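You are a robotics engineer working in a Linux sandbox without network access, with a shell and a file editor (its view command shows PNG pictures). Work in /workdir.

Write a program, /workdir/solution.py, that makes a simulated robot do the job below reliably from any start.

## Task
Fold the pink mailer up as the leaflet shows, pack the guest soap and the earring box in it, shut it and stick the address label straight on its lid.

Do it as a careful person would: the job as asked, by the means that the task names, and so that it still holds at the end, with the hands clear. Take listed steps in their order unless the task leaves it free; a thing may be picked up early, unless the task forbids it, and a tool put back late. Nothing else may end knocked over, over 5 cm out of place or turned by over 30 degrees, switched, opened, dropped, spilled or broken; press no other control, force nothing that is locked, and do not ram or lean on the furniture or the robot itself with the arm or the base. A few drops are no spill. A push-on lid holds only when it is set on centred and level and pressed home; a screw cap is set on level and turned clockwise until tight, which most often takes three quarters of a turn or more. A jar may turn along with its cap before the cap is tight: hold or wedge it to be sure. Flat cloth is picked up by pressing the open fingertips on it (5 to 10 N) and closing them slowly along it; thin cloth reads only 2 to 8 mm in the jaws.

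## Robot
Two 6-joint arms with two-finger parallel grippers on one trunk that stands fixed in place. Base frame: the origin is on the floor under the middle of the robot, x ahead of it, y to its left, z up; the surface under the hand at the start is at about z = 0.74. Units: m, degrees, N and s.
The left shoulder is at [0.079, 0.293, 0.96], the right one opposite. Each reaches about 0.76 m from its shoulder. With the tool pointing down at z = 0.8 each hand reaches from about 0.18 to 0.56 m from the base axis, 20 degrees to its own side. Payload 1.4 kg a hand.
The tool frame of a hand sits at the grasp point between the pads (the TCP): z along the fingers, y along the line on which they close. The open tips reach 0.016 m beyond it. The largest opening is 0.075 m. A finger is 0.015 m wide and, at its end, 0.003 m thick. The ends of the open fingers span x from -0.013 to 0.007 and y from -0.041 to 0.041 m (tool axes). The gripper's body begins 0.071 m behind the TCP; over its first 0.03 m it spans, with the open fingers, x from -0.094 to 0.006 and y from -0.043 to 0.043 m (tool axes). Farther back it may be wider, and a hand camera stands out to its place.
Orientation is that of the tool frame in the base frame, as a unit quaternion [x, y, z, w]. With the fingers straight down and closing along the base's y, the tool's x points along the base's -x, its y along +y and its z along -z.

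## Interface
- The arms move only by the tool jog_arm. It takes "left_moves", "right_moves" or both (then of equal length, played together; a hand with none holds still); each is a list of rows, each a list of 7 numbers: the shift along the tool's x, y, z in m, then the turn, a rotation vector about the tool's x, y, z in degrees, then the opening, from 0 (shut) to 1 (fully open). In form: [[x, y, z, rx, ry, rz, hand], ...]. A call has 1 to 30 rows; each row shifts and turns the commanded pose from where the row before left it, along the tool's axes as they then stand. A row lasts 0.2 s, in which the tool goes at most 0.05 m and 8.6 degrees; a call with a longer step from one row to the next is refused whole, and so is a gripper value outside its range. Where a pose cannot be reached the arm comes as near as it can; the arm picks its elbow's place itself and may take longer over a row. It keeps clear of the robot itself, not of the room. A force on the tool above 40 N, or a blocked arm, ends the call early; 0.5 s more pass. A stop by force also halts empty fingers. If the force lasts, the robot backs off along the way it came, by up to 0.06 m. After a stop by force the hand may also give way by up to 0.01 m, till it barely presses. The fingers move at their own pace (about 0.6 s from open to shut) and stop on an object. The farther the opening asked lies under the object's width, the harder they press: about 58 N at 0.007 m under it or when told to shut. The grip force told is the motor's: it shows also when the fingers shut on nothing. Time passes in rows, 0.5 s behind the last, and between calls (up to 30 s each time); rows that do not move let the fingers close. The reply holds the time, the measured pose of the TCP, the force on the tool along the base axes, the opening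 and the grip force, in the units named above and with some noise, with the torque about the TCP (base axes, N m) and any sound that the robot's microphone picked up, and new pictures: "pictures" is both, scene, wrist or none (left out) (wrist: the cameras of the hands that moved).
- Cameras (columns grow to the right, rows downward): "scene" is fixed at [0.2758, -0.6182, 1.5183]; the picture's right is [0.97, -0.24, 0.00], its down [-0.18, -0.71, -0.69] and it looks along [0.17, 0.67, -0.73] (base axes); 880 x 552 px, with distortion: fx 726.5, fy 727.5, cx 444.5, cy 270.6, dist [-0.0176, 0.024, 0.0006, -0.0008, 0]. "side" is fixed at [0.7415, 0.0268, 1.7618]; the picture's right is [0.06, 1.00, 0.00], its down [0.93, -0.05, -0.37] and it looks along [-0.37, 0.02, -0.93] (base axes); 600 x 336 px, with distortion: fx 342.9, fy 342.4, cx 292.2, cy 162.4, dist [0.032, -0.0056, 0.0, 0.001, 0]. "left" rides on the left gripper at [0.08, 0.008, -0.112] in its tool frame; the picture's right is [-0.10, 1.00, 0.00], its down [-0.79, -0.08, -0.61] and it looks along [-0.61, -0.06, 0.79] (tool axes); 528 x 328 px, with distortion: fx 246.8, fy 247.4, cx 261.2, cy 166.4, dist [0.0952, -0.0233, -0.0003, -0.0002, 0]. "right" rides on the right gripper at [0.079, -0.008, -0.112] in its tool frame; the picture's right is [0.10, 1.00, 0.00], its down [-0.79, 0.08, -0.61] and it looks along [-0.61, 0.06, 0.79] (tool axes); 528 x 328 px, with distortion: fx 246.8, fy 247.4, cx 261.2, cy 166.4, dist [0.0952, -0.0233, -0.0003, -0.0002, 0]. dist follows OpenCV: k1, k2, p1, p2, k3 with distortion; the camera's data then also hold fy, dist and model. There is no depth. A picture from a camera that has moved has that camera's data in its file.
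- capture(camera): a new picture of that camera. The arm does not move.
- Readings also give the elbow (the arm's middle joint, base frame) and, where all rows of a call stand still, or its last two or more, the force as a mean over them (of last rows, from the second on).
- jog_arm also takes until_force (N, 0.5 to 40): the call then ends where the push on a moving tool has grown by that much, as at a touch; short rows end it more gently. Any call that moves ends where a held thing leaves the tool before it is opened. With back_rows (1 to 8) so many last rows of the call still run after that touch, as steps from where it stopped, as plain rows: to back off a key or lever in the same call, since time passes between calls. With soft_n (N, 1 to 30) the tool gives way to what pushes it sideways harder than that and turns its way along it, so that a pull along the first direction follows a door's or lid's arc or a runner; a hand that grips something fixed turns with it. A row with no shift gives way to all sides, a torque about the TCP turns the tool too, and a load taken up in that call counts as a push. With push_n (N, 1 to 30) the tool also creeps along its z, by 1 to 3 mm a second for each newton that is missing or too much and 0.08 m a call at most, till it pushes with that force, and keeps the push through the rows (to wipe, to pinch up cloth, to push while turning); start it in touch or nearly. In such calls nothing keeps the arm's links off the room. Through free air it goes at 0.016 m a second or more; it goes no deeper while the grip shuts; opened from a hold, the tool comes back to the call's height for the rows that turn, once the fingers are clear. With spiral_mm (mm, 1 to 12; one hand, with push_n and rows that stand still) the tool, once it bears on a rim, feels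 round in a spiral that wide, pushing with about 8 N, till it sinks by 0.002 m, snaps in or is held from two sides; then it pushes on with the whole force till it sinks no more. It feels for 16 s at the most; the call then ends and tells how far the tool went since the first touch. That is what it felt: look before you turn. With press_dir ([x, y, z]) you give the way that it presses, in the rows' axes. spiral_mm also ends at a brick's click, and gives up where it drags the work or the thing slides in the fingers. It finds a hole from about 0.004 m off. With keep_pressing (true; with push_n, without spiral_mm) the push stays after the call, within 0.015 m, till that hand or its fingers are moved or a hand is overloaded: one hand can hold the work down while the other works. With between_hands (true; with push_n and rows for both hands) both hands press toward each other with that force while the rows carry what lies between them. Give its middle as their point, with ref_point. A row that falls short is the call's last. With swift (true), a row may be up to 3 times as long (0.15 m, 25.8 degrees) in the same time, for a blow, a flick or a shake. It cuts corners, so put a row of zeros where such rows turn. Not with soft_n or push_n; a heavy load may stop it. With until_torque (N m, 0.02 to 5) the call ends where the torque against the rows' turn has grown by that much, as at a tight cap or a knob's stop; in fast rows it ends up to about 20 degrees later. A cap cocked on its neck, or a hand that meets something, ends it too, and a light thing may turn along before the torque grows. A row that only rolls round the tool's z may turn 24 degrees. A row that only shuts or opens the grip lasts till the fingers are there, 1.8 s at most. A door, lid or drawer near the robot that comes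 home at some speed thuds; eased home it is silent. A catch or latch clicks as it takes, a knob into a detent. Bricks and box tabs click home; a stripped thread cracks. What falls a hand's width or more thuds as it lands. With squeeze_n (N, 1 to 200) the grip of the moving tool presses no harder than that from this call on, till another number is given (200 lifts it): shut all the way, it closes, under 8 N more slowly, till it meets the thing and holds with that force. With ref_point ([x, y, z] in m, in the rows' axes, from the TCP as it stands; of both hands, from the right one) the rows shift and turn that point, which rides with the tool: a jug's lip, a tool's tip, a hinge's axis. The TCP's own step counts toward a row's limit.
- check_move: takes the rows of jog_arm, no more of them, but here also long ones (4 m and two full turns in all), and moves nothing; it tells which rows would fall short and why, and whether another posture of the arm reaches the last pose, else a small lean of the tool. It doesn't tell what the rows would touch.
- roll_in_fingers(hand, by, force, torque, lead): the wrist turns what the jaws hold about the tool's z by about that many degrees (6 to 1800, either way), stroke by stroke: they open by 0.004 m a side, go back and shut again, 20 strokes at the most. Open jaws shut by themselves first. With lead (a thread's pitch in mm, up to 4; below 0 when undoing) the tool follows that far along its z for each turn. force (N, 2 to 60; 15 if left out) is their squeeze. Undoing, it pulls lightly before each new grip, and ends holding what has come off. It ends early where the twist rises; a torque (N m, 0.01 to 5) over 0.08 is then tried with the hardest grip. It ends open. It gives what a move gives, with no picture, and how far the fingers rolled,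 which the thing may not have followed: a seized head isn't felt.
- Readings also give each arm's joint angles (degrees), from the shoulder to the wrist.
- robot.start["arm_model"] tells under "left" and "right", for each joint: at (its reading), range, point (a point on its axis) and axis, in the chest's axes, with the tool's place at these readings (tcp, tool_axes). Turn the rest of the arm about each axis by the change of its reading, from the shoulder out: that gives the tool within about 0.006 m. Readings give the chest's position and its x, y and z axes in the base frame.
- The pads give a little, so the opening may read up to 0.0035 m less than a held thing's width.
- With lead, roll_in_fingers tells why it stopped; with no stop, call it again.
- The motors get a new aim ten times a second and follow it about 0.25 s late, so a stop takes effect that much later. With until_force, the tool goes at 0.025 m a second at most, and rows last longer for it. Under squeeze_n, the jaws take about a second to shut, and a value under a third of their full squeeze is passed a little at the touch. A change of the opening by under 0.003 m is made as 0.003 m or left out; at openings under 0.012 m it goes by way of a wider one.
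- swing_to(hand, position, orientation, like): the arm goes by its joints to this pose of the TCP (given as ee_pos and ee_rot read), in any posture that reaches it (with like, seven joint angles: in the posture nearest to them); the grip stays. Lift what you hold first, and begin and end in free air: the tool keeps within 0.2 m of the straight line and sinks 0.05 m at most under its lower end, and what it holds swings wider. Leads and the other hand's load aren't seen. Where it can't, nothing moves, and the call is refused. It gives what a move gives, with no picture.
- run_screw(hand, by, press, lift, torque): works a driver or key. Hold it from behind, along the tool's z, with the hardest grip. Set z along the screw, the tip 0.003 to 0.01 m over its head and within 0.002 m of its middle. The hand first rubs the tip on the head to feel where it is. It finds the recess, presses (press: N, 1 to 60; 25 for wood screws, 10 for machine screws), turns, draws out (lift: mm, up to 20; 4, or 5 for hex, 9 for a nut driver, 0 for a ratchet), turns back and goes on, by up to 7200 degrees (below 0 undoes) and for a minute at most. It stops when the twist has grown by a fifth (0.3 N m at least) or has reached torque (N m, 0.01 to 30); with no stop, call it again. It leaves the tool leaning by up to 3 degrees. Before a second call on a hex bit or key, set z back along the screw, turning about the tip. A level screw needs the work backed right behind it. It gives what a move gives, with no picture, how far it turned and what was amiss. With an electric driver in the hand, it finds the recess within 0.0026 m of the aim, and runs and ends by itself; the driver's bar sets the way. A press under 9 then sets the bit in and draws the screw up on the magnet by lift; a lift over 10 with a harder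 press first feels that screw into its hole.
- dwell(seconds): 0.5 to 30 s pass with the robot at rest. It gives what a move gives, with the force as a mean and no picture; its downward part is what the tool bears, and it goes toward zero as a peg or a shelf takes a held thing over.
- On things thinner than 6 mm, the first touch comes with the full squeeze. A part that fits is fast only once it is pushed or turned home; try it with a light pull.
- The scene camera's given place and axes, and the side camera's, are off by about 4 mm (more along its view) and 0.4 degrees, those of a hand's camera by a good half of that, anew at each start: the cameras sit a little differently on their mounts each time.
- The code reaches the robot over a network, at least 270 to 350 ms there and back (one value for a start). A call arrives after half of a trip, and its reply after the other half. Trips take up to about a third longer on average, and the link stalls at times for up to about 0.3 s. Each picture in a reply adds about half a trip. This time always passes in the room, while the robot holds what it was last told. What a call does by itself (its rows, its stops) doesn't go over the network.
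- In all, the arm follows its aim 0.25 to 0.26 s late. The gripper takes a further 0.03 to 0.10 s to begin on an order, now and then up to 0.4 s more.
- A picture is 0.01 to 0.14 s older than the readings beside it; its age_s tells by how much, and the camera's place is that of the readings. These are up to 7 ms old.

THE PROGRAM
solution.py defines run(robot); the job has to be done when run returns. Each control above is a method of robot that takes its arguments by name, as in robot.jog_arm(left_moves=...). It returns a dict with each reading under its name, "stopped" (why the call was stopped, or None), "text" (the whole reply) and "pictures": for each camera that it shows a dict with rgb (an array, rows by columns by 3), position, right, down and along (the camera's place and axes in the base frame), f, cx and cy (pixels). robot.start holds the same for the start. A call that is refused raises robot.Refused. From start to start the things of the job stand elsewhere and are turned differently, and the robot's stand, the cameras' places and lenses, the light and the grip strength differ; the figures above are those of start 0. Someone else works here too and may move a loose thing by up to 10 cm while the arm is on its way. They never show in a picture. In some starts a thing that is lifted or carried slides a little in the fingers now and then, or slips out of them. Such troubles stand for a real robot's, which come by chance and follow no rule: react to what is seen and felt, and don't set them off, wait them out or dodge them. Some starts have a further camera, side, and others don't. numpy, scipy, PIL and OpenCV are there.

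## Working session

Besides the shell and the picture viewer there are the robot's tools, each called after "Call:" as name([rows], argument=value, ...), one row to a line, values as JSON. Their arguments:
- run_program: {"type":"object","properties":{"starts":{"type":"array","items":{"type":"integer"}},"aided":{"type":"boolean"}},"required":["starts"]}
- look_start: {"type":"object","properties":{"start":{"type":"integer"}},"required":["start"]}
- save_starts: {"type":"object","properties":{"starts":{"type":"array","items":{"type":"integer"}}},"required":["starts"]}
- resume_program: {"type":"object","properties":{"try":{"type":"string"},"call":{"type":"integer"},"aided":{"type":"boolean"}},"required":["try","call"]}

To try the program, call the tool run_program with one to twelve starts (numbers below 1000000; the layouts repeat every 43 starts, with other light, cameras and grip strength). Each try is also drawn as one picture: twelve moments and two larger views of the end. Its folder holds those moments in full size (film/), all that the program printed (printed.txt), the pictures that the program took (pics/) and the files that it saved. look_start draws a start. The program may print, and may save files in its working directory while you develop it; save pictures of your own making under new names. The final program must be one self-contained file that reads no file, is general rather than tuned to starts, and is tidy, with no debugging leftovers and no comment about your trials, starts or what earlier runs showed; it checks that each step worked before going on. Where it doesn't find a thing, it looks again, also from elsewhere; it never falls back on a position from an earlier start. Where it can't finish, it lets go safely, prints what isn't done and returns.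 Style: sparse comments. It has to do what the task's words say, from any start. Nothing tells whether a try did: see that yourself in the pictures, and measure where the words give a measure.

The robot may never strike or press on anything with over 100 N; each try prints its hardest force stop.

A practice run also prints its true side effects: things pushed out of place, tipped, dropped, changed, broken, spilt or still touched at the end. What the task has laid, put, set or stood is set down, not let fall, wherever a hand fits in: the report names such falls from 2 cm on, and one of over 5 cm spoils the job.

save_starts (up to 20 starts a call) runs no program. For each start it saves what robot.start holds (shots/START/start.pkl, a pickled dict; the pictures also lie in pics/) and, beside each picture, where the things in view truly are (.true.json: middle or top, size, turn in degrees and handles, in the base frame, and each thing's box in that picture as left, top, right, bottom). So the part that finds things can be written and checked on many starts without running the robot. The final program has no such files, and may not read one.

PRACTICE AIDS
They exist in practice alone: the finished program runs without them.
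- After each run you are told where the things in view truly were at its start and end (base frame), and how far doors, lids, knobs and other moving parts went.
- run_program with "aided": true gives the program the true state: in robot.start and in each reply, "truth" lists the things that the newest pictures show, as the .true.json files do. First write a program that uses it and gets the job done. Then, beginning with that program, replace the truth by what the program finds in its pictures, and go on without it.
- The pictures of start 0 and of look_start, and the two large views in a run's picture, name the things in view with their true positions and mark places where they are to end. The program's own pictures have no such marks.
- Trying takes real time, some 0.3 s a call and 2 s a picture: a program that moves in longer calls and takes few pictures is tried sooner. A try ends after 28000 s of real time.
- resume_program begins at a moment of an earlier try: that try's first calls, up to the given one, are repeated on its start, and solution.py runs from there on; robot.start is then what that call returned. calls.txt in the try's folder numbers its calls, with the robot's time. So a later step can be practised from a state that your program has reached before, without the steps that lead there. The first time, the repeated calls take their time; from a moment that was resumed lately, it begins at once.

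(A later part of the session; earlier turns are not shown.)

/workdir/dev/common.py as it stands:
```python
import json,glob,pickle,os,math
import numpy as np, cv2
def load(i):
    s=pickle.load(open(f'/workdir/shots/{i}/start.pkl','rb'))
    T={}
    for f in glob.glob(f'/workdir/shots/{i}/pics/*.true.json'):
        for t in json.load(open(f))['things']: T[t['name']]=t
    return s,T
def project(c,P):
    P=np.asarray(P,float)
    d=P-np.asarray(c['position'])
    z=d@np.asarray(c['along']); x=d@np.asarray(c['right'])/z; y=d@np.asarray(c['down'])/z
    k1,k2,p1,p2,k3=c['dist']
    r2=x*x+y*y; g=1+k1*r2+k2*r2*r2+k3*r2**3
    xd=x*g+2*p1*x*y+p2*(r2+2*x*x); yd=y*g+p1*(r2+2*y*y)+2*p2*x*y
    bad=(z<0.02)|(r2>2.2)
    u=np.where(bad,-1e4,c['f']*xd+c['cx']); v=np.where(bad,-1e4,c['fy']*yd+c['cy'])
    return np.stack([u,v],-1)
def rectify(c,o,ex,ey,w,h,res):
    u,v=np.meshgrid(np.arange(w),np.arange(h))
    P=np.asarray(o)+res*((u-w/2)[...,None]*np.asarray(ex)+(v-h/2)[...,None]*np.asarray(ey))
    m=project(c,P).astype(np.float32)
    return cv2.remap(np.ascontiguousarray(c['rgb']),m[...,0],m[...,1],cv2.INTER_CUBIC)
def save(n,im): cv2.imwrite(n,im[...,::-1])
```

View /workdir/runs/004_start20/film.png

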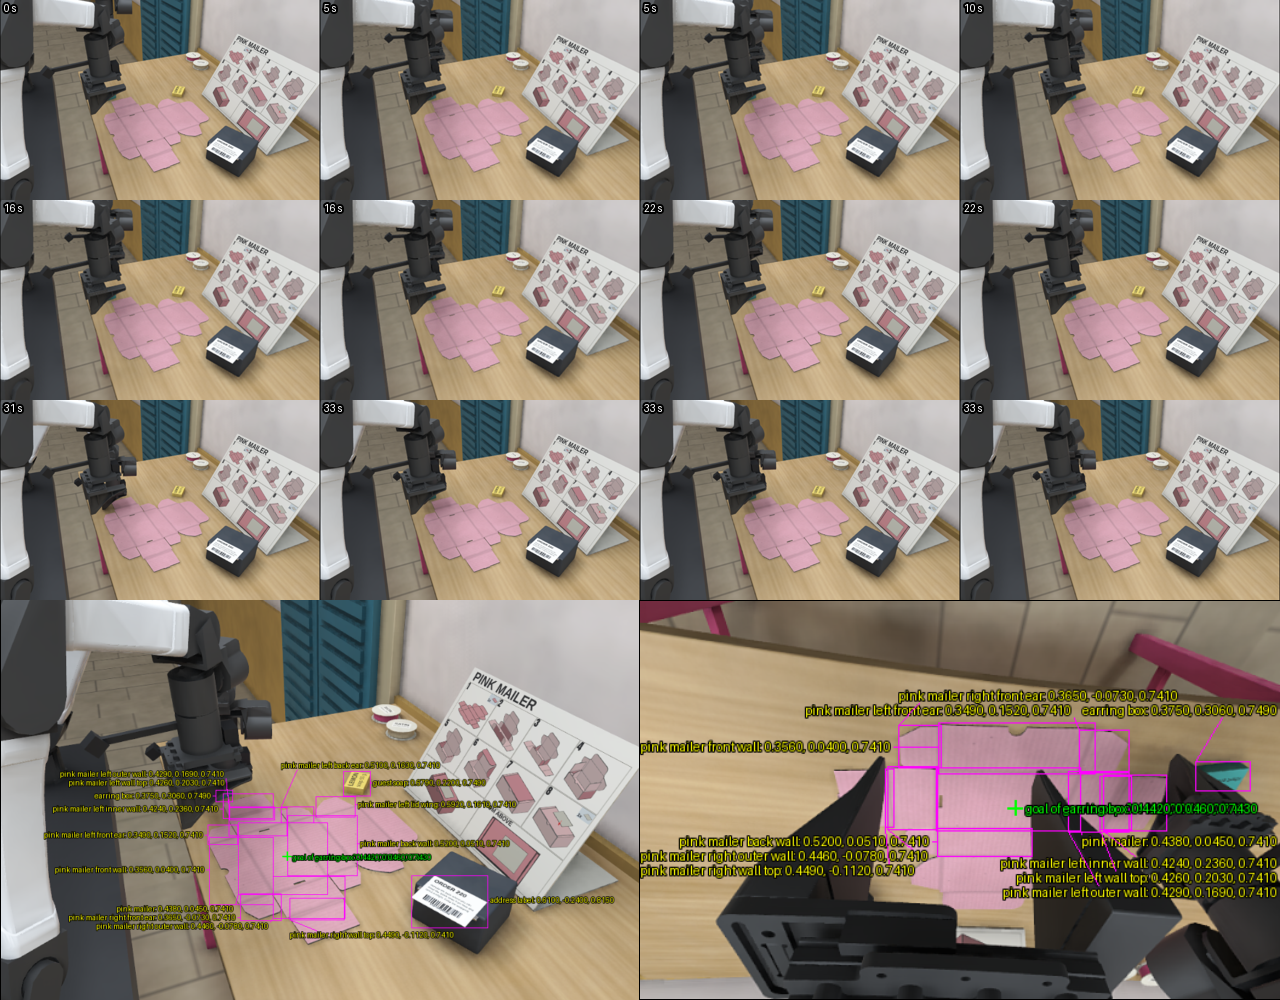

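```bash
cd /workdir
cat > dev/lib.py <<'E'
import numpy as np, cv2, pickle, os, re
from scipy.spatial.transform import Rotation as Rot, Slerp
A=np.array
def rot(v): return Rot.from_rotvec(np.radians(v)).as_matrix()
def rv(R): return np.degrees(Rot.from_matrix(R).as_rotvec())
def T_(p,R):
    T=np.eye(4); T[:3,:3]=R; T[:3,3]=p; return T
def inv(T): return T_(-T[:3,:3].T@T[:3,3],T[:3,:3].T)
DOWN=np.diag([-1.,1,-1])
def down(yaw=0,pitch=0,roll=0):
    "yaw: heading of the body side; pitch>0: fingers point to the body side; roll about the heading"
    return rot([0,0,yaw])@rot([0,-pitch,0])@rot([roll,0,0])@DOWN
def meas(r,h): return T_(r[h+'_ee_pos'],Rot.from_quat(r[h+'_ee_rot']).as_matrix())
def lerp(Ta,Tb,s):
    return T_(Ta[:3,3]+(Tb[:3,3]-Ta[:3,3])*s,Ta[:3,:3]@rot(rv(Ta[:3,:3].T@Tb[:3,:3])*s))
H=('left','right')
class Bot:
    def __init__(s,robot,state=None):
        s.rb=robot; s.r=robot.start; s.n=0; s.log=[]
        s.cmd={h:meas(s.r,h) for h in H}; s.grip={h:min(1,s.r[h+'_width']/0.075) for h in H}
        s.f=open('log.txt','w')
    def say(s,*a): print(*a,file=s.f,flush=True)
    def note(s,r,tag=''):
        s.n+=1; s.r=r
        s.log.append(dict(r,tag=tag,cmd={h:s.cmd[h].copy() for h in H},grip=dict(s.grip)))
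    def dump(s): pickle.dump(s.log,open('log.pkl','wb'))
    def rows(s,h,Ts,gs):
        out=[];c=s.cmd[h]
        for T,g in zip(Ts,gs):
            d=inv(c)@T; out.append([*map(float,d[:3,3]),*map(float,rv(d[:3,:3])),float(g)]); c=T
        return out
    def play(s,paths,grips=None,tag='',**kw):
        grips=grips or {}
        n=max(len(p) for p in paths.values())
        for h in paths: paths[h]=list(paths[h])+[paths[h][-1]]*(n-len(paths[h]))
        for k in range(0,n,30):
            a={}
            for h,p in paths.items():
                g=grips.get(h,s.grip[h]); g=list(g) if np.ndim(g) else [g]*n
                a[h+'_moves']=s.rows(h,p[k:k+30],g[k:k+30]); s.grip[h]=g[k:k+30][-1]
            k2=dict(kw)
            if k+30<n: k2['pictures']='none'
            k2.setdefault('pictures','none')
            r=s.rb.jog_arm(**a,**k2)
            if r['stopped']:
                s.say('STOP',tag,r['stopped'])
                m=re.search(r'row (\d+)',r['text'][r['text'].find('stopped'):]); i=int(m.group(1))-1 if m else 0
                for h,p in paths.items():
                    seq=[s.cmd[h]]+p[k:k+30]; Ta,Tb=seq[i],seq[i+1]
                    d=Tb[:3,3]-Ta[:3,3]; u=(meas(r,h)[:3,3]-Ta[:3,3])@d/max(d@d,1e-12)
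                    s.cmd[h]=T_(Ta[:3,3]+d*u,lerp(Ta,Tb,np.clip(u,0,1))[:3,:3])
                s.note(r,tag); return r
            for h,p in paths.items(): s.cmd[h]=p[k:k+30][-1]
            for key in r:
                if 'short' in key: s.say('SHORT',tag,key,r[key])
            s.note(r,tag)
        return r
    def go(s,left=None,right=None,gl=None,gr=None,step=0.04,turn=8,hold=0,**kw):
        W={h:(w if isinstance(w,list) else [w]) for h,w in (('left',left),('right',right)) if w is not None}
        G={h:g for h,g in (('left',gl),('right',gr)) if g is not None}
        for h in G: W.setdefault(h,[s.cmd[h]])
        m=max(len(w) for w in W.values()); P={h:[] for h in W}; cur={h:s.cmd[h] for h in W}
        for j in range(m):
            tg={h:w[min(j,len(w)-1)] for h,w in W.items()}
            n=max(max(1,int(np.ceil(max(np.linalg.norm(tg[h][:3,3]-cur[h][:3,3])/step,np.linalg.norm(rv(cur[h][:3,:3].T@tg[h][:3,:3]))/turn)-1e-6))) for h in W)
            for h in W: P[h]+=[lerp(cur[h],tg[h],(i+1)/n) for i in range(n)]
            cur=tg
        for h in P: P[h]+=[P[h][-1]]*hold
        return s.play(P,G,**kw)
    def cap(s,cam,tag=''):
        r=s.rb.capture(camera=cam); s.n+=1
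        s.log.append(dict(r,tag=tag,cmd={h:s.cmd[h].copy() for h in H},grip=dict(s.grip)))
        return r
E
cat > solution.py <<'E'
import sys; sys.path.insert(0,'/workdir/dev')
from lib import *
def run(robot):
    b=Bot(robot)
    b.go(right=T_([0.3,-0.3,1.0],down(0)))
    for g in (1,0):
        for yaw in (-20,25,70,-65,-110):
            b.go(left=T_([0.36,0.36,0.98],down(yaw)),gl=g,pictures='both',hold=2,tag=f'{g}_{yaw}')
    b.go(left=T_([0.36,0.36,1.0],down(0,0,70)),gl=1,pictures='both',hold=2,tag='under')
    b.go(gl=0.3,pictures='both',hold=4,tag='under')
    b.dump()
E
```

```text
(no output)
```

Call:
run_program(starts=[1], aided=true)

```text
start 1: the program ran to its end; ended at 43 s after 13 calls; force stops 0; side effects: none; picture: runs/005_start1/film.png
truly, at the start (base frame, m): pink mailer middle [0.285, -0.017, 0.741], turned -102.0 degrees; guest soap middle [0.574, 0.233, 0.749], turned 175.0 degrees; pink mailer inside top [0.289, -0.018, 0.743], turned -102.0 degrees; earring box middle [0.431, 0.361, 0.749], turned 165.0 degrees; address label middle [0.378, -0.335, 0.815], turned -123.0 degrees; pink mailer left inner wall middle [0.323, 0.169, 0.741], turned to -0.0 degrees (shut 90.0, open 0.0); pink mailer back wall middle [0.365, -0.034, 0.741], turned to -0.0 degrees (shut 90.0, open 0.0); pink mailer left wall top middle [0.317, 0.137, 0.741], turned to -0.0 degrees (shut 90.0, open 0.0); pink mailer right back ear middle [0.341, -0.144, 0.741], turned to 0.0 degrees (shut 90.0, open 0.0); pink mailer left outer wall middle [0.31, 0.104, 0.741], turned to -0.0 degrees (shut 90.0, open 0.0); pink mailer right outer wall middle [0.26, -0.139, 0.741], turned to -0.0 degrees (shut 90.0, open 0.0); pink mailer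 left back ear middle [0.386, 0.076, 0.741], turned to 0.0 degrees (shut 90.0, open 0.0); pink mailer right wall top middle [0.253, -0.172, 0.741], turned to -0.0 degrees (shut 90.0, open 0.0); pink mailer lid middle [0.444, -0.05, 0.741], turned to -0.0 degrees (shut 90.0, open 0.0); pink mailer front wall middle [0.205, -0.001, 0.741], turned to 0.0 degrees (shut 90.0, open 0.0); pink mailer right lid wing middle [0.423, -0.153, 0.741], turned to 0.0 degrees (shut 90.0, open 0.0)
truly, at the end (base frame, m): pink mailer middle [0.285, -0.017, 0.741], turned -102.0 degrees; guest soap middle [0.574, 0.233, 0.749], turned 175.0 degrees; pink mailer inside top [0.289, -0.018, 0.743], turned -102.0 degrees; earring box middle [0.431, 0.361, 0.749], turned 165.0 degrees; address label middle [0.378, -0.335, 0.815], turned -123.0 degrees; label feeder middle [0.421, -0.362, 0.777], turned -123.0 degrees; pink mailer right inner wall middle [0.246, -0.204, 0.741], turned to -0.0 degrees (shut 90.0, open 0.0); pink mailer right wall top middle [0.253, -0.172, 0.741], turned to -0.0 degrees (shut 90.0, open 0.0); pink mailer right back ear middle [0.341, -0.144, 0.741], turned to 0.0 degrees (shut 90.0, open 0.0); pink mailer right outer wall middle [0.26, -0.139, 0.741], turned to -0.0 degrees (shut 90.0, open 0.0); pink mailer right lid wing middle [0.423, -0.153, 0.741], turned to 0.0 degrees (shut 90.0, open 0.0); pink mailer left inner wall middle [0.323, 0.169, 0.741], turned to -0.0 degrees (shut 90.0, open 0.0); pink mailer right front ear middle [0.183, -0.111, 0.741], turned to -0.0 degrees (shut 90.0, open 0.0); pink mailer left wall top middle [0.317, 0.137, 0.741], turned to -0.0 degrees (shut 90.0, open 0.0); pink mailer left outer wall middle [0.31, 0.104,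 0.741], turned to -0.0 degrees (shut 90.0, open 0.0); pink mailer back wall middle [0.365, -0.034, 0.741], turned to -0.0 degrees (shut 90.0, open 0.0)
truly, parts that move: pink mailer left inner wall turns from 90 (shut) to 0 (open) degrees: -0 at the start, -0 to -0 on the way, -0 at the end; pink mailer back wall turns from 90 (shut) to 0 (open) degrees: -0 at the start, -0 to -0 on the way, -0 at the end; pink mailer left wall top turns from 90 (shut) to 0 (open) degrees: -0 at the start, -0 to -0 on the way, -0 at the end; pink mailer right back ear turns from 90 (shut) to 0 (open) degrees: 0 at the start, 0 to 0 on the way, 0 at the end; pink mailer left outer wall turns from 90 (shut) to 0 (open) degrees: -0 at the start, -0 to -0 on the way, -0 at the end; pink mailer right outer wall turns from 90 (shut) to 0 (open) degrees: -0 at the start, -0 to -0 on the way, -0 at the end; pink mailer left back ear turns from 90 (shut) to 0 (open) degrees: 0 at the start, 0 to 0 on the way, 0 at the end; pink mailer right wall top turns from 90 (shut) to 0 (open) degrees: -0 at the start, -0 to -0 on the way, -0 at the end
```

```bash
cd /workdir && cat runs/005_start1/log.txt; python3 -c "
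import sys; sys.path.insert(0,'dev')
from common import *
from lib import *
L=pickle.load(open('runs/005_start1/log.pkl','rb'))
ims=[]
for r in L:
    if 'scene' in r.get('pictures',{}):
        c=r['pictures']['scene']; T=meas(r,'left')
        u,v=project(c,T[:3,3]+T[:3,:3]@[-0.02,0,-0.08]).astype(int)
        im=cv2.copyMakeBorder(c['rgb'],200,200,200,200,0)[v+50:v+350,u+60:u+340]
        im=cv2.resize((255*(im/255.)**0.6).astype(np.uint8),None,fx=1.55,fy=1.55,interpolation=cv2.INTER_CUBIC)
        cv2.putText(im,r['tag'],(5,20),0,0.7,(255,255,0),2)
        ims.append(im)
save('out/a.png',np.vstack([np.hstack(ims[i*4:i*4+4]) for i in range(3)]))
"
```

```text
(no output)
```

View /workdir/out/a.png

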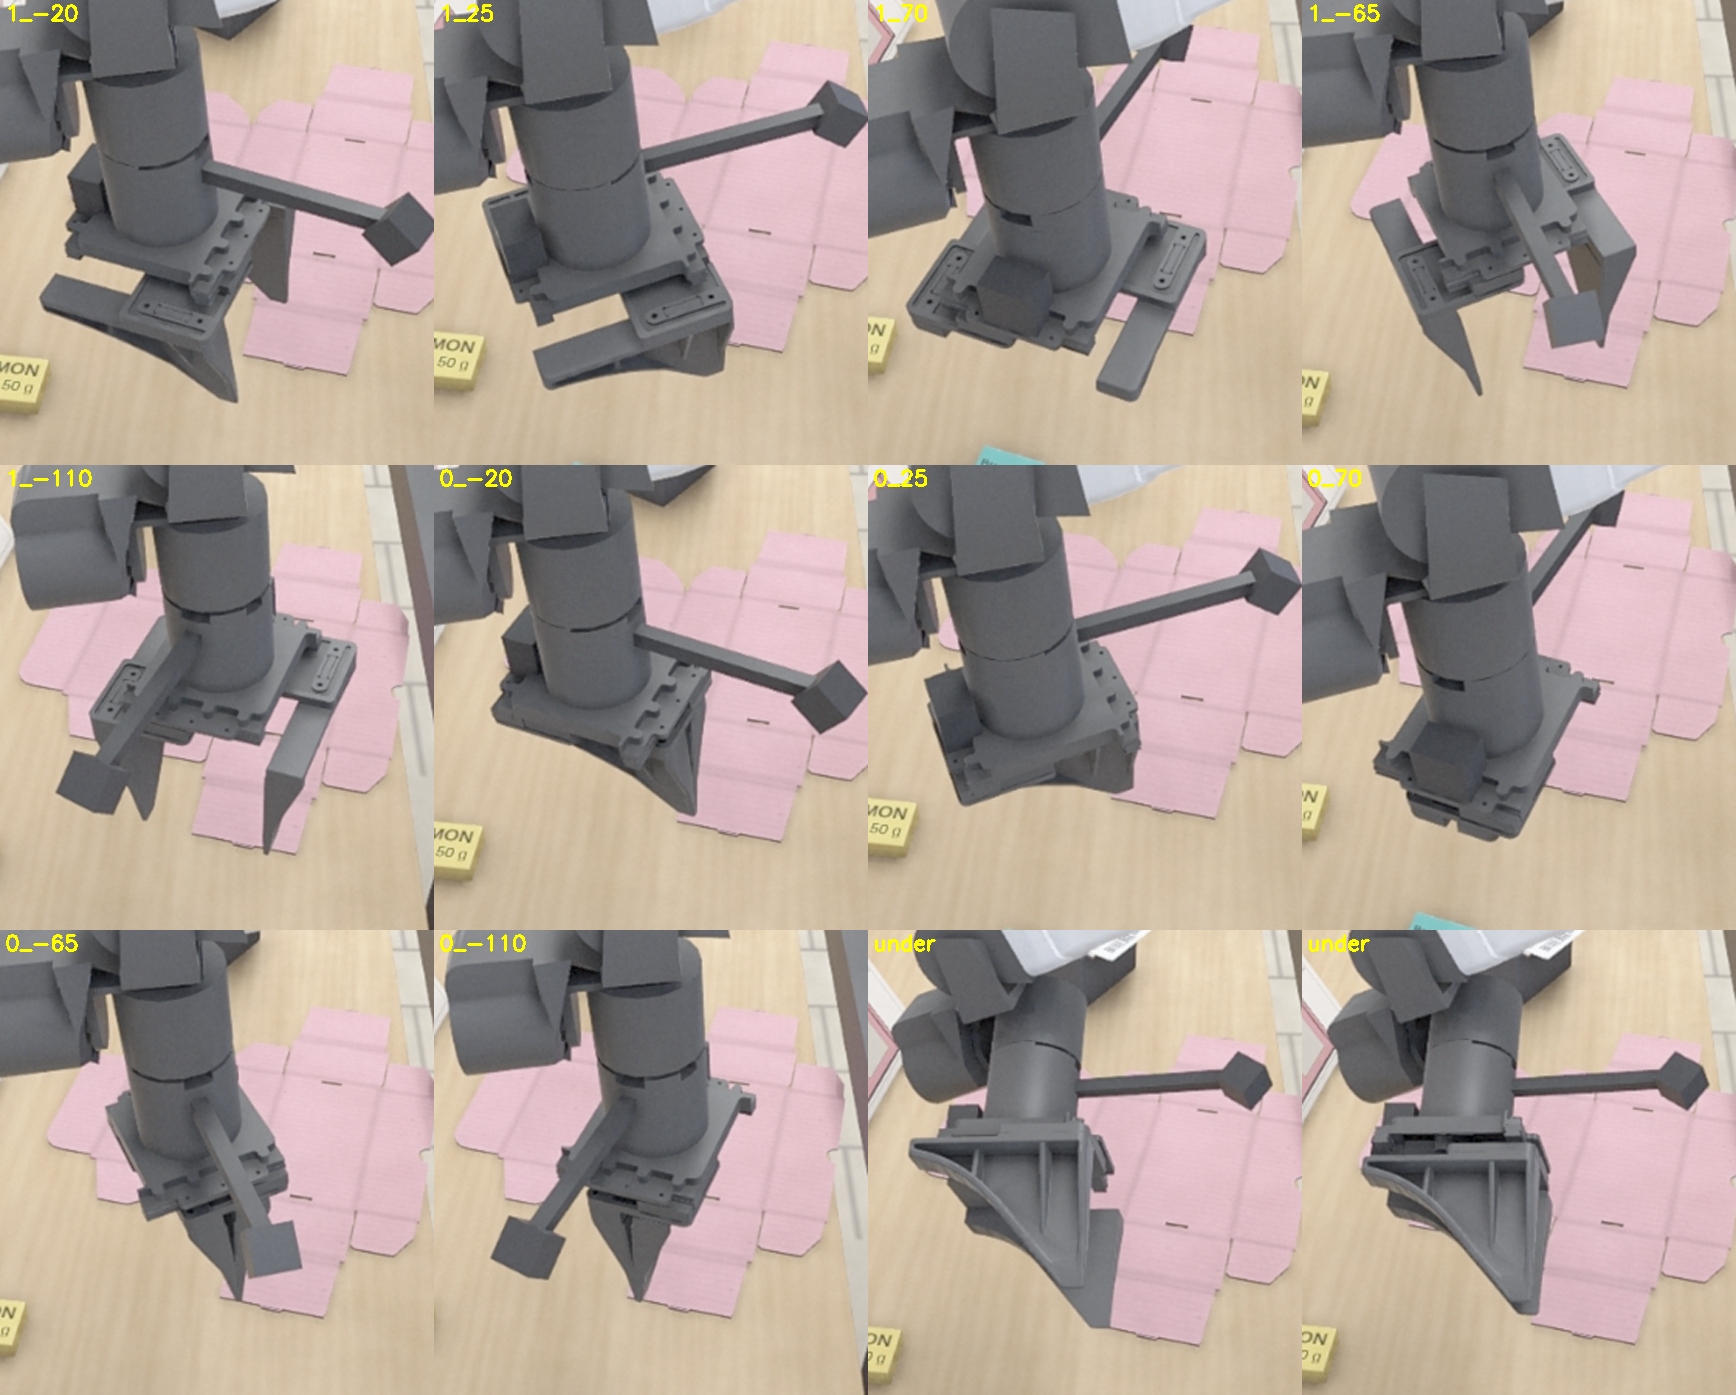

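```bash
cd /workdir && cat > solution.py <<'E'
import sys; sys.path.insert(0,'/workdir/dev')
from lib import *
def run(robot):
    b=Bot(robot)
    m=[t for t in robot.start['truth'] if t['name']=='pink mailer'][0]; c=A(m['centre'])
    rng=np.random.default_rng(1)
    park={'left':T_([0.3,0.36,0.98],down(0)),'right':T_([0.3,-0.36,0.98],down(0))}
    b.go(**park,gl=0,gr=0,pictures='both')
    for h,sg in (('left',1),('right',-1)):
        for k in range(22):
            yaw=rng.uniform(-80,80)-sg*30; pitch=rng.uniform(-25,25); roll=rng.uniform(-30,30)
            p=A([c[0]+rng.uniform(-0.1,0.05),c[1]+rng.uniform(-0.1,0.1),rng.uniform(0.8,0.88)])
            b.go(**{h:T_(p,down(yaw,pitch,roll))},pictures='wrist',hold=2,tag=h)
        b.go(**{h:park[h]})
    b.dump()
E
```

```text
(no output)
```

Call:
run_program(starts=[20,4], aided=true)

```text
start 20: the program ran to its end; ended at 148 s after 47 calls; force stops 0; side effects: none; picture: runs/006_start20/film.png
truly, at the start (base frame, m): pink mailer middle [0.438, 0.045, 0.741], turned -86.0 degrees; guest soap middle [0.679, 0.22, 0.749], turned 51.0 degrees; pink mailer inside top [0.442, 0.046, 0.743], turned -86.0 degrees; earring box middle [0.375, 0.306, 0.749], turned -77.0 degrees; address label middle [0.61, -0.24, 0.815], turned -64.0 degrees; pink mailer right front ear middle [0.365, -0.073, 0.741], turned to -0.0 degrees (shut 90.0, open 0.0); pink mailer front wall middle [0.356, 0.04, 0.741], turned to 0.0 degrees (shut 90.0, open 0.0); pink mailer left front ear middle [0.349, 0.152, 0.741], turned to -0.0 degrees (shut 90.0, open 0.0); pink mailer left inner wall middle [0.424, 0.236, 0.741], turned to -0.0 degrees (shut 90.0, open 0.0); pink mailer left wall top middle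 [0.426, 0.203, 0.741], turned to -0.0 degrees (shut 90.0, open 0.0); pink mailer left outer wall middle [0.429, 0.169, 0.741], turned to -0.0 degrees (shut 90.0, open 0.0); pink mailer right outer wall middle [0.446, -0.078, 0.741], turned to -0.0 degrees (shut 90.0, open 0.0); pink mailer right wall top middle [0.449, -0.112, 0.741], turned to -0.0 degrees (shut 90.0, open 0.0); pink mailer right inner wall middle [0.451, -0.145, 0.741], turned to -0.0 degrees (shut 90.0, open 0.0); pink mailer left back ear middle [0.51, 0.163, 0.741], turned to 0.0 degrees (shut 90.0, open 0.0); pink mailer right back ear middle [0.526, -0.061, 0.741], turned to 0.0 degrees (shut 90.0, open 0.0)
truly, at the end (base frame, m): pink mailer middle [0.438, 0.045, 0.741], turned -86.0 degrees; guest soap middle [0.679, 0.22, 0.749], turned 51.0 degrees; pink mailer inside top [0.442, 0.046, 0.743], turned -86.0 degrees; earring box middle [0.375, 0.306, 0.749], turned -77.0 degrees; address label middle [0.61, -0.24, 0.815], turned -64.0 degrees; pink mailer left front ear middle [0.349, 0.152, 0.741], turned to -0.0 degrees (shut 90.0, open 0.0); pink mailer left wall top middle [0.426, 0.203, 0.741], turned to -0.0 degrees (shut 90.0, open 0.0); pink mailer left inner wall middle [0.424, 0.236, 0.741], turned to -0.0 degrees (shut 90.0, open 0.0); pink mailer left outer wall middle [0.429, 0.169, 0.741], turned to -0.0 degrees (shut 90.0, open 0.0); pink mailer front wall middle [0.356, 0.04, 0.741], turned to 0.0 degrees (shut 90.0, open 0.0); pink mailer left back ear middle [0.51, 0.163, 0.741], turned to 0.0 degrees (shut 90.0, open 0.0); pink mailer right front ear middle [0.365, -0.073, 0.741], turned to -0.0 degrees (shut 90.0, open 0.0); label feeder middle [0.655, -0.218, 0.777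], turned -64.0 degrees; pink mailer back wall middle [0.52, 0.051, 0.741], turned to -0.0 degrees (shut 90.0, open 0.0); pink mailer right inner wall middle [0.451, -0.145, 0.741], turned to -0.0 degrees (shut 90.0, open 0.0); pink mailer right outer wall middle [0.446, -0.078, 0.741], turned to -0.0 degrees (shut 90.0, open 0.0)
truly, parts that move: pink mailer right front ear turns from 90 (shut) to 0 (open) degrees: -0 at the start, -0 to -0 on the way, -0 at the end; pink mailer front wall turns from 90 (shut) to 0 (open) degrees: 0 at the start, 0 to 0 on the way, 0 at the end; pink mailer left front ear turns from 90 (shut) to 0 (open) degrees: -0 at the start, -0 to -0 on the way, -0 at the end; pink mailer left inner wall turns from 90 (shut) to 0 (open) degrees: -0 at the start, -0 to -0 on the way, -0 at the end; pink mailer left wall top turns from 90 (shut) to 0 (open) degrees: -0 at the start, -0 to -0 on the way, -0 at the end; pink mailer left outer wall turns from 90 (shut) to 0 (open) degrees: -0 at the start, -0 to -0 on the way, -0 at the end; pink mailer right outer wall turns from 90 (shut) to 0 (open) degrees: -0 at the start, -0 to -0 on the way, -0 at the end; pink mailer right wall top turns from 90 (shut) to 0 (open) degrees: -0 at the start, -0 to -0 on the way, -0 at the end

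start 4: the program ran to its end; ended at 148 s after 47 calls; force stops 0; side effects: none; picture: runs/006_start4/film.png
truly, at the start (base frame, m): pink mailer middle [0.468, 0.057, 0.741], turned -105.0 degrees; guest soap middle [0.55, 0.389, 0.749], turned 145.0 degrees; pink mailer inside top [0.472, 0.056, 0.743], turned -105.0 degrees; earring box middle [0.404, 0.296, 0.749], turned -113.0 degrees; address label middle [0.543, -0.255, 0.815], turned -104.0 degrees; pink mailer left front ear middle [0.418, 0.186, 0.741], turned to -0.0 degrees (shut 90.0, open 0.0); pink mailer right front ear middle [0.362, -0.031, 0.741], turned to -0.0 degrees (shut 90.0, open 0.0); pink mailer front wall middle [0.389, 0.078, 0.741], turned to 0.0 degrees (shut 90.0, open 0.0); pink mailer left outer wall middle [0.499, 0.177, 0.741], turned to -0.0 degrees (shut 90.0, open 0.0); pink mailer left wall top middle [0.508, 0.21, 0.741], turned to -0.0 degrees (shut 90.0, open 0.0); pink mailer left inner wall middle [0.516, 0.242, 0.741], turned to -0.0 degrees (shut 90.0, open 0.0); pink mailer right inner wall middle [0.42, -0.127, 0.741], turned to -0.0 degrees (shut 90.0, open 0.0); pink mailer right wall top middle [0.429, -0.095, 0.741], turned to -0.0 degrees (shut 90.0, open 0.0); pink mailer right outer wall middle [0.437, -0.063, 0.741], turned to -0.0 degrees (shut 90.0, open 0.0); pink mailer left back ear middle [0.574, 0.146, 0.741], turned to 0.0 degrees (shut 90.0, open 0.0); pink mailer right back ear middle [0.518, -0.072, 0.741], turned to 0.0 degrees (shut 90.0, open 0.0)
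truly, at the end (base frame, m): pink mailer middle [0.468, 0.057, 0.741], turned -105.0 degrees; guest soap middle [0.55, 0.389, 0.749], turned 145.0 degrees; pink mailer inside top [0.472, 0.056, 0.743], turned -105.0 degrees; earring box middle [0.404, 0.296, 0.749], turned -113.0 degrees; address label middle [0.543, -0.255, 0.815], turned -104.0 degrees; pink mailer left front ear middle [0.418, 0.186, 0.741], turned to -0.0 degrees (shut 90.0, open 0.0); pink mailer front wall middle [0.389, 0.078, 0.741], turned to 0.0 degrees (shut 90.0, open 0.0); pink mailer left wall top middle [0.508, 0.21, 0.741], turned to -0.0 degrees (shut 90.0, open 0.0); pink mailer left inner wall middle [0.516, 0.242, 0.741], turned to -0.0 degrees (shut 90.0, open 0.0); pink mailer left outer wall middle [0.499, 0.177, 0.741], turned to -0.0 degrees (shut 90.0, open 0.0); label feeder middle [0.591, -0.267, 0.777], turned -104.0 degrees; pink mailer right front ear middle [0.362, -0.031, 0.741], turned to -0.0 degrees (shut 90.0, open 0.0); pink mailer left back ear middle [0.574, 0.146, 0.741], turned to 0.0 degrees (shut 90.0, open 0.0); pink mailer back wall middle [0.548, 0.037, 0.741], turned to -0.0 degrees (shut 90.0, open 0.0); pink mailer right outer wall middle [0.437, -0.063, 0.741], turned to -0.0 degrees (shut 90.0, open 0.0); pink mailer right inner wall middle [0.42, -0.127, 0.741], turned to -0.0 degrees (shut 90.0, open 0.0)
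truly, parts that move: pink mailer left front ear turns from 90 (shut) to 0 (open) degrees: -0 at the start, -0 to -0 on the way, -0 at the end; pink mailer right front ear turns from 90 (shut) to 0 (open) degrees: -0 at the start, -0 to -0 on the way, -0 at the end; pink mailer front wall turns from 90 (shut) to 0 (open) degrees: 0 at the start, 0 to 0 on the way, 0 at the end; pink mailer left outer wall turns from 90 (shut) to 0 (open) degrees: -0 at the start, -0 to -0 on the way, -0 at the end; pink mailer left wall top turns from 90 (shut) to 0 (open) degrees: -0 at the start, -0 to -0 on the way, -0 at the end; pink mailer left inner wall turns from 90 (shut) to 0 (open) degrees: -0 at the start, -0 to -0 on the way, -0 at the end; pink mailer right inner wall turns from 90 (shut) to 0 (open) degrees: -0 at the start, -0 to -0 on the way, -0 at the end; pink mailer right wall top turns from 90 (shut) to 0 (open) degrees: -0 at the start, -0 to -0 on the way, -0 at the end
```

```bash
cd /workdir && cat > dev/outl.py <<'E'
import sys; sys.path.insert(0,'/workdir/dev')
from common import *
from lib import *
from scipy.ndimage import map_coordinates, gaussian_filter
HALF=[(0,-102),(6,-104),(9,-112),(90,-112),(114,-109),(139,-94),(139,-58),(135,-54),(93,-54),(93,-52),(157,-52),(157,-48),(221,-46),(221,46),(157,48),(157,52),(93,52),(93,54),(135,54),(139,58),(139,94),(114,109),(84,112),(84,114),(100,118),(120,133),(135,158),(135,188),(82,205),(82,212),(79,212),(79,250),(74,262),(62,267),(0,267)]
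def outline(step=4):
    P=A(HALF+[(-x,y) for x,y in HALF[::-1][1:]],float); pts=[];tg=[]
    for a,b in zip(P[:-1],P[1:]):
        L=np.linalg.norm(b-a)
        if L<8: continue
        if abs(abs(a[1])-53)<2 and abs(abs(b[1])-53)<2: continue
        for s in np.arange(3,L-2,step): pts.append(a+(b-a)*s/L); tg.append((b-a)/L)
    pts=A(pts);tg=A(tg)
    return np.c_[pts/1000,np.zeros(len(pts))],np.c_[tg[:,1],-tg[:,0],np.zeros(len(pts))]
def pinkness(rgb):
    f=np.log(gaussian_filter(rgb.astype(float),(0.7,0.7,0))+12)
    return f[...,2]-f[...,1]
def fit(c,M,iters=(20,12,8,5,3,3,3),prior=None):
    pk=pinkness(c['rgb']); br=c['rgb'].astype(float).mean(2); P,N=outline(); M0=M
    for w in iters:
        W=P@M[:3,:3].T+M[:3,3]; u=project(c,W); n=project(c,W+0.001*N@M[:3,:3].T)-u; n/=np.linalg.norm(n,axis=1)[:,None]+1e-9
        s=np.arange(-w-3,w+3.01,0.5); q=u[:,None]+n[:,None]*s[None,:,None]
        v=map_coordinates(pk,[q[...,1],q[...,0]],order=1,cval=np.nan); bb=map_coordinates(br,[q[...,1],q[...,0]],order=1,cval=np.nan)
        g=v[:,:-6]-v[:,6:]; g[(bb[:,:-6]<70)|(bb[:,6:]<60)]=0; g=np.nan_to_num(g)
        k=g.argmax(1); gm=g.max(1); ok=gm>0.2
        ww=np.clip(g-0.7*gm[:,None],0,None)*(abs(np.arange(g.shape[1])[None]-k[:,None])<6); d=(ww*s[3:-3]).sum(1)/(ww.sum(1)+1e-9)
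        J=np.stack([((project(c,P@(M@T_(e[:3],rot(e[3:])))[:3,:3].T+(M@T_(e[:3],rot(e[3:])))[:3,3])-u)*n).sum(1) for e in np.eye(6)*[.001,.001,.001,.1,.1,.1]],1)
        x=np.zeros(6)
        for it in range(8):
            r=d-J@x; wt=ok/(1+(r/max(w/5,0.6))**2)
            x=np.linalg.solve(J.T@(J*wt[:,None])+np.eye(6)*0.01,J.T@(wt*d))
        M=M@T_(x[:3]*.001,rot(x[3:]*.1))
    return M,ok,(d-J@x)
def truthM(T):
    m=T['pink mailer']; c=A(m['centre']); num=den=0; a=np.radians(m['yaw'])
    K={'lid':(0,162.4),'left inner wall':(-190.8,0),'right inner wall':(190.8,0),'tuck flap':(0,239.1),'front wall':(0,-81.7),'back wall':(0,82.2),'left outer wall':(-124,0),'right outer wall':(124,0),'left wall top':(-157.8,0),'right wall top':(157.8,0)}
    X=[(0,0)];Y=[c[:2]]
    for k,v in K.items():
        if 'pink mailer '+k in T: X.append(A(v)/1000);Y.append(T['pink mailer '+k]['centre'][:2])
    X=A(X)@[1,1j];Y=A(Y)@[1,1j]
    if len(X)>2: a=np.angle(((Y-Y.mean())*np.conj(X-X.mean())).sum())
    t=Y.mean()-np.exp(1j*a)*X.mean()
    return T_([t.real,t.imag,0.743],rot([0,0,np.degrees(a)]))
if __name__=='__main__':
    acc=[]
    for i in (0,5,7,10,20,22,23,26,34,38,41,21,4,12,33):
        s,T=load(i); c=s['pictures']['scene']; M0=truthM(T)
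        M,ok,r=fit(c,M0,(10,6,3,3,3)); D=inv(M0)@M
        print(i,ok.sum(),np.round(D[:3,3]*1000,1),np.round(rv(D[:3,:3]),2),np.median(abs(r[ok])).round(2))
        acc.append(rectify(c,M[:3,3]+M[:3,1]*0.08,M[:3,0],-M[:3,1],1840,1600,0.00025))
        acc.append(acc[-1][:,::-1])
    im=np.median(A(acc),0).astype(np.uint8)
    np.save('out/avg.npy',im)
    im=im[:,880:].copy()
    for x in range(0,230,10):
        cv2.line(im,(40+x*4,0),(40+x*4,1600),(0,0,255) if x%50==0 else (120,120,200),1) if x%50==0 else None
    for y in range(-100,280,50): cv2.line(im,(0,800-(y-80)*4),(960,800-(y-80)*4),(0,0,255),1)
    for x,y in HALF: cv2.circle(im,(int(40+x*4),int(800-(y-80)*4)),2,(0,255,0),-1)
    save('out/a.png',im)
E
python3 dev/outl.py
```

```text
0 319 [-4.1 -8.2  6.3] [-0.01 -0.39  0.32] 0.36
5 284 [ 1.2  0.4 -2.4] [-0.51  0.01  0.2 ] 0.21
7 288 [ 1.7 -6.5  2.9] [ 0.37 -0.45 -0.14] 0.27
10 267 [-9.3 -5.7 -4.3] [-0.76  0.4  -0.27] 0.19
20 342 [-0.4 -5.9  8. ] [0.47 0.08 0.2 ] 0.26
22 333 [-3.5 -2.9  6.1] [-0.53 -0.11  0.05] 0.22
23 326 [11.3 -9.9  4.3] [-0.73 -0.9   0.3 ] 0.21
26 215 [ -4.1   5.  -11.1] [ 0.09 -0.7  -0.  ] 0.22
34 232 [-4.9  2.   7.6] [0.82 0.51 0.47] 0.26
38 283 [-6.2 10.   4. ] [-0.03  0.6  -0.05] 0.23
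41 296 [-3.5 -2.7  2.8] [-0.21  0.34  0.01] 0.2
21 247 [-2.6 -7.2  4.3] [-0.12  0.24 -0.13] 0.24
4 332 [ 8.9 -1.8  4.6] [ 0.07 -0.64 -0.  ] 0.22
12 275 [-10.5 -11.5  -3.5] [-0.98 -0.04 -0.16] 0.23
33 315 [-7.1  0.2  1.7] [ 0.14  0.   -0.23] 0.19
```

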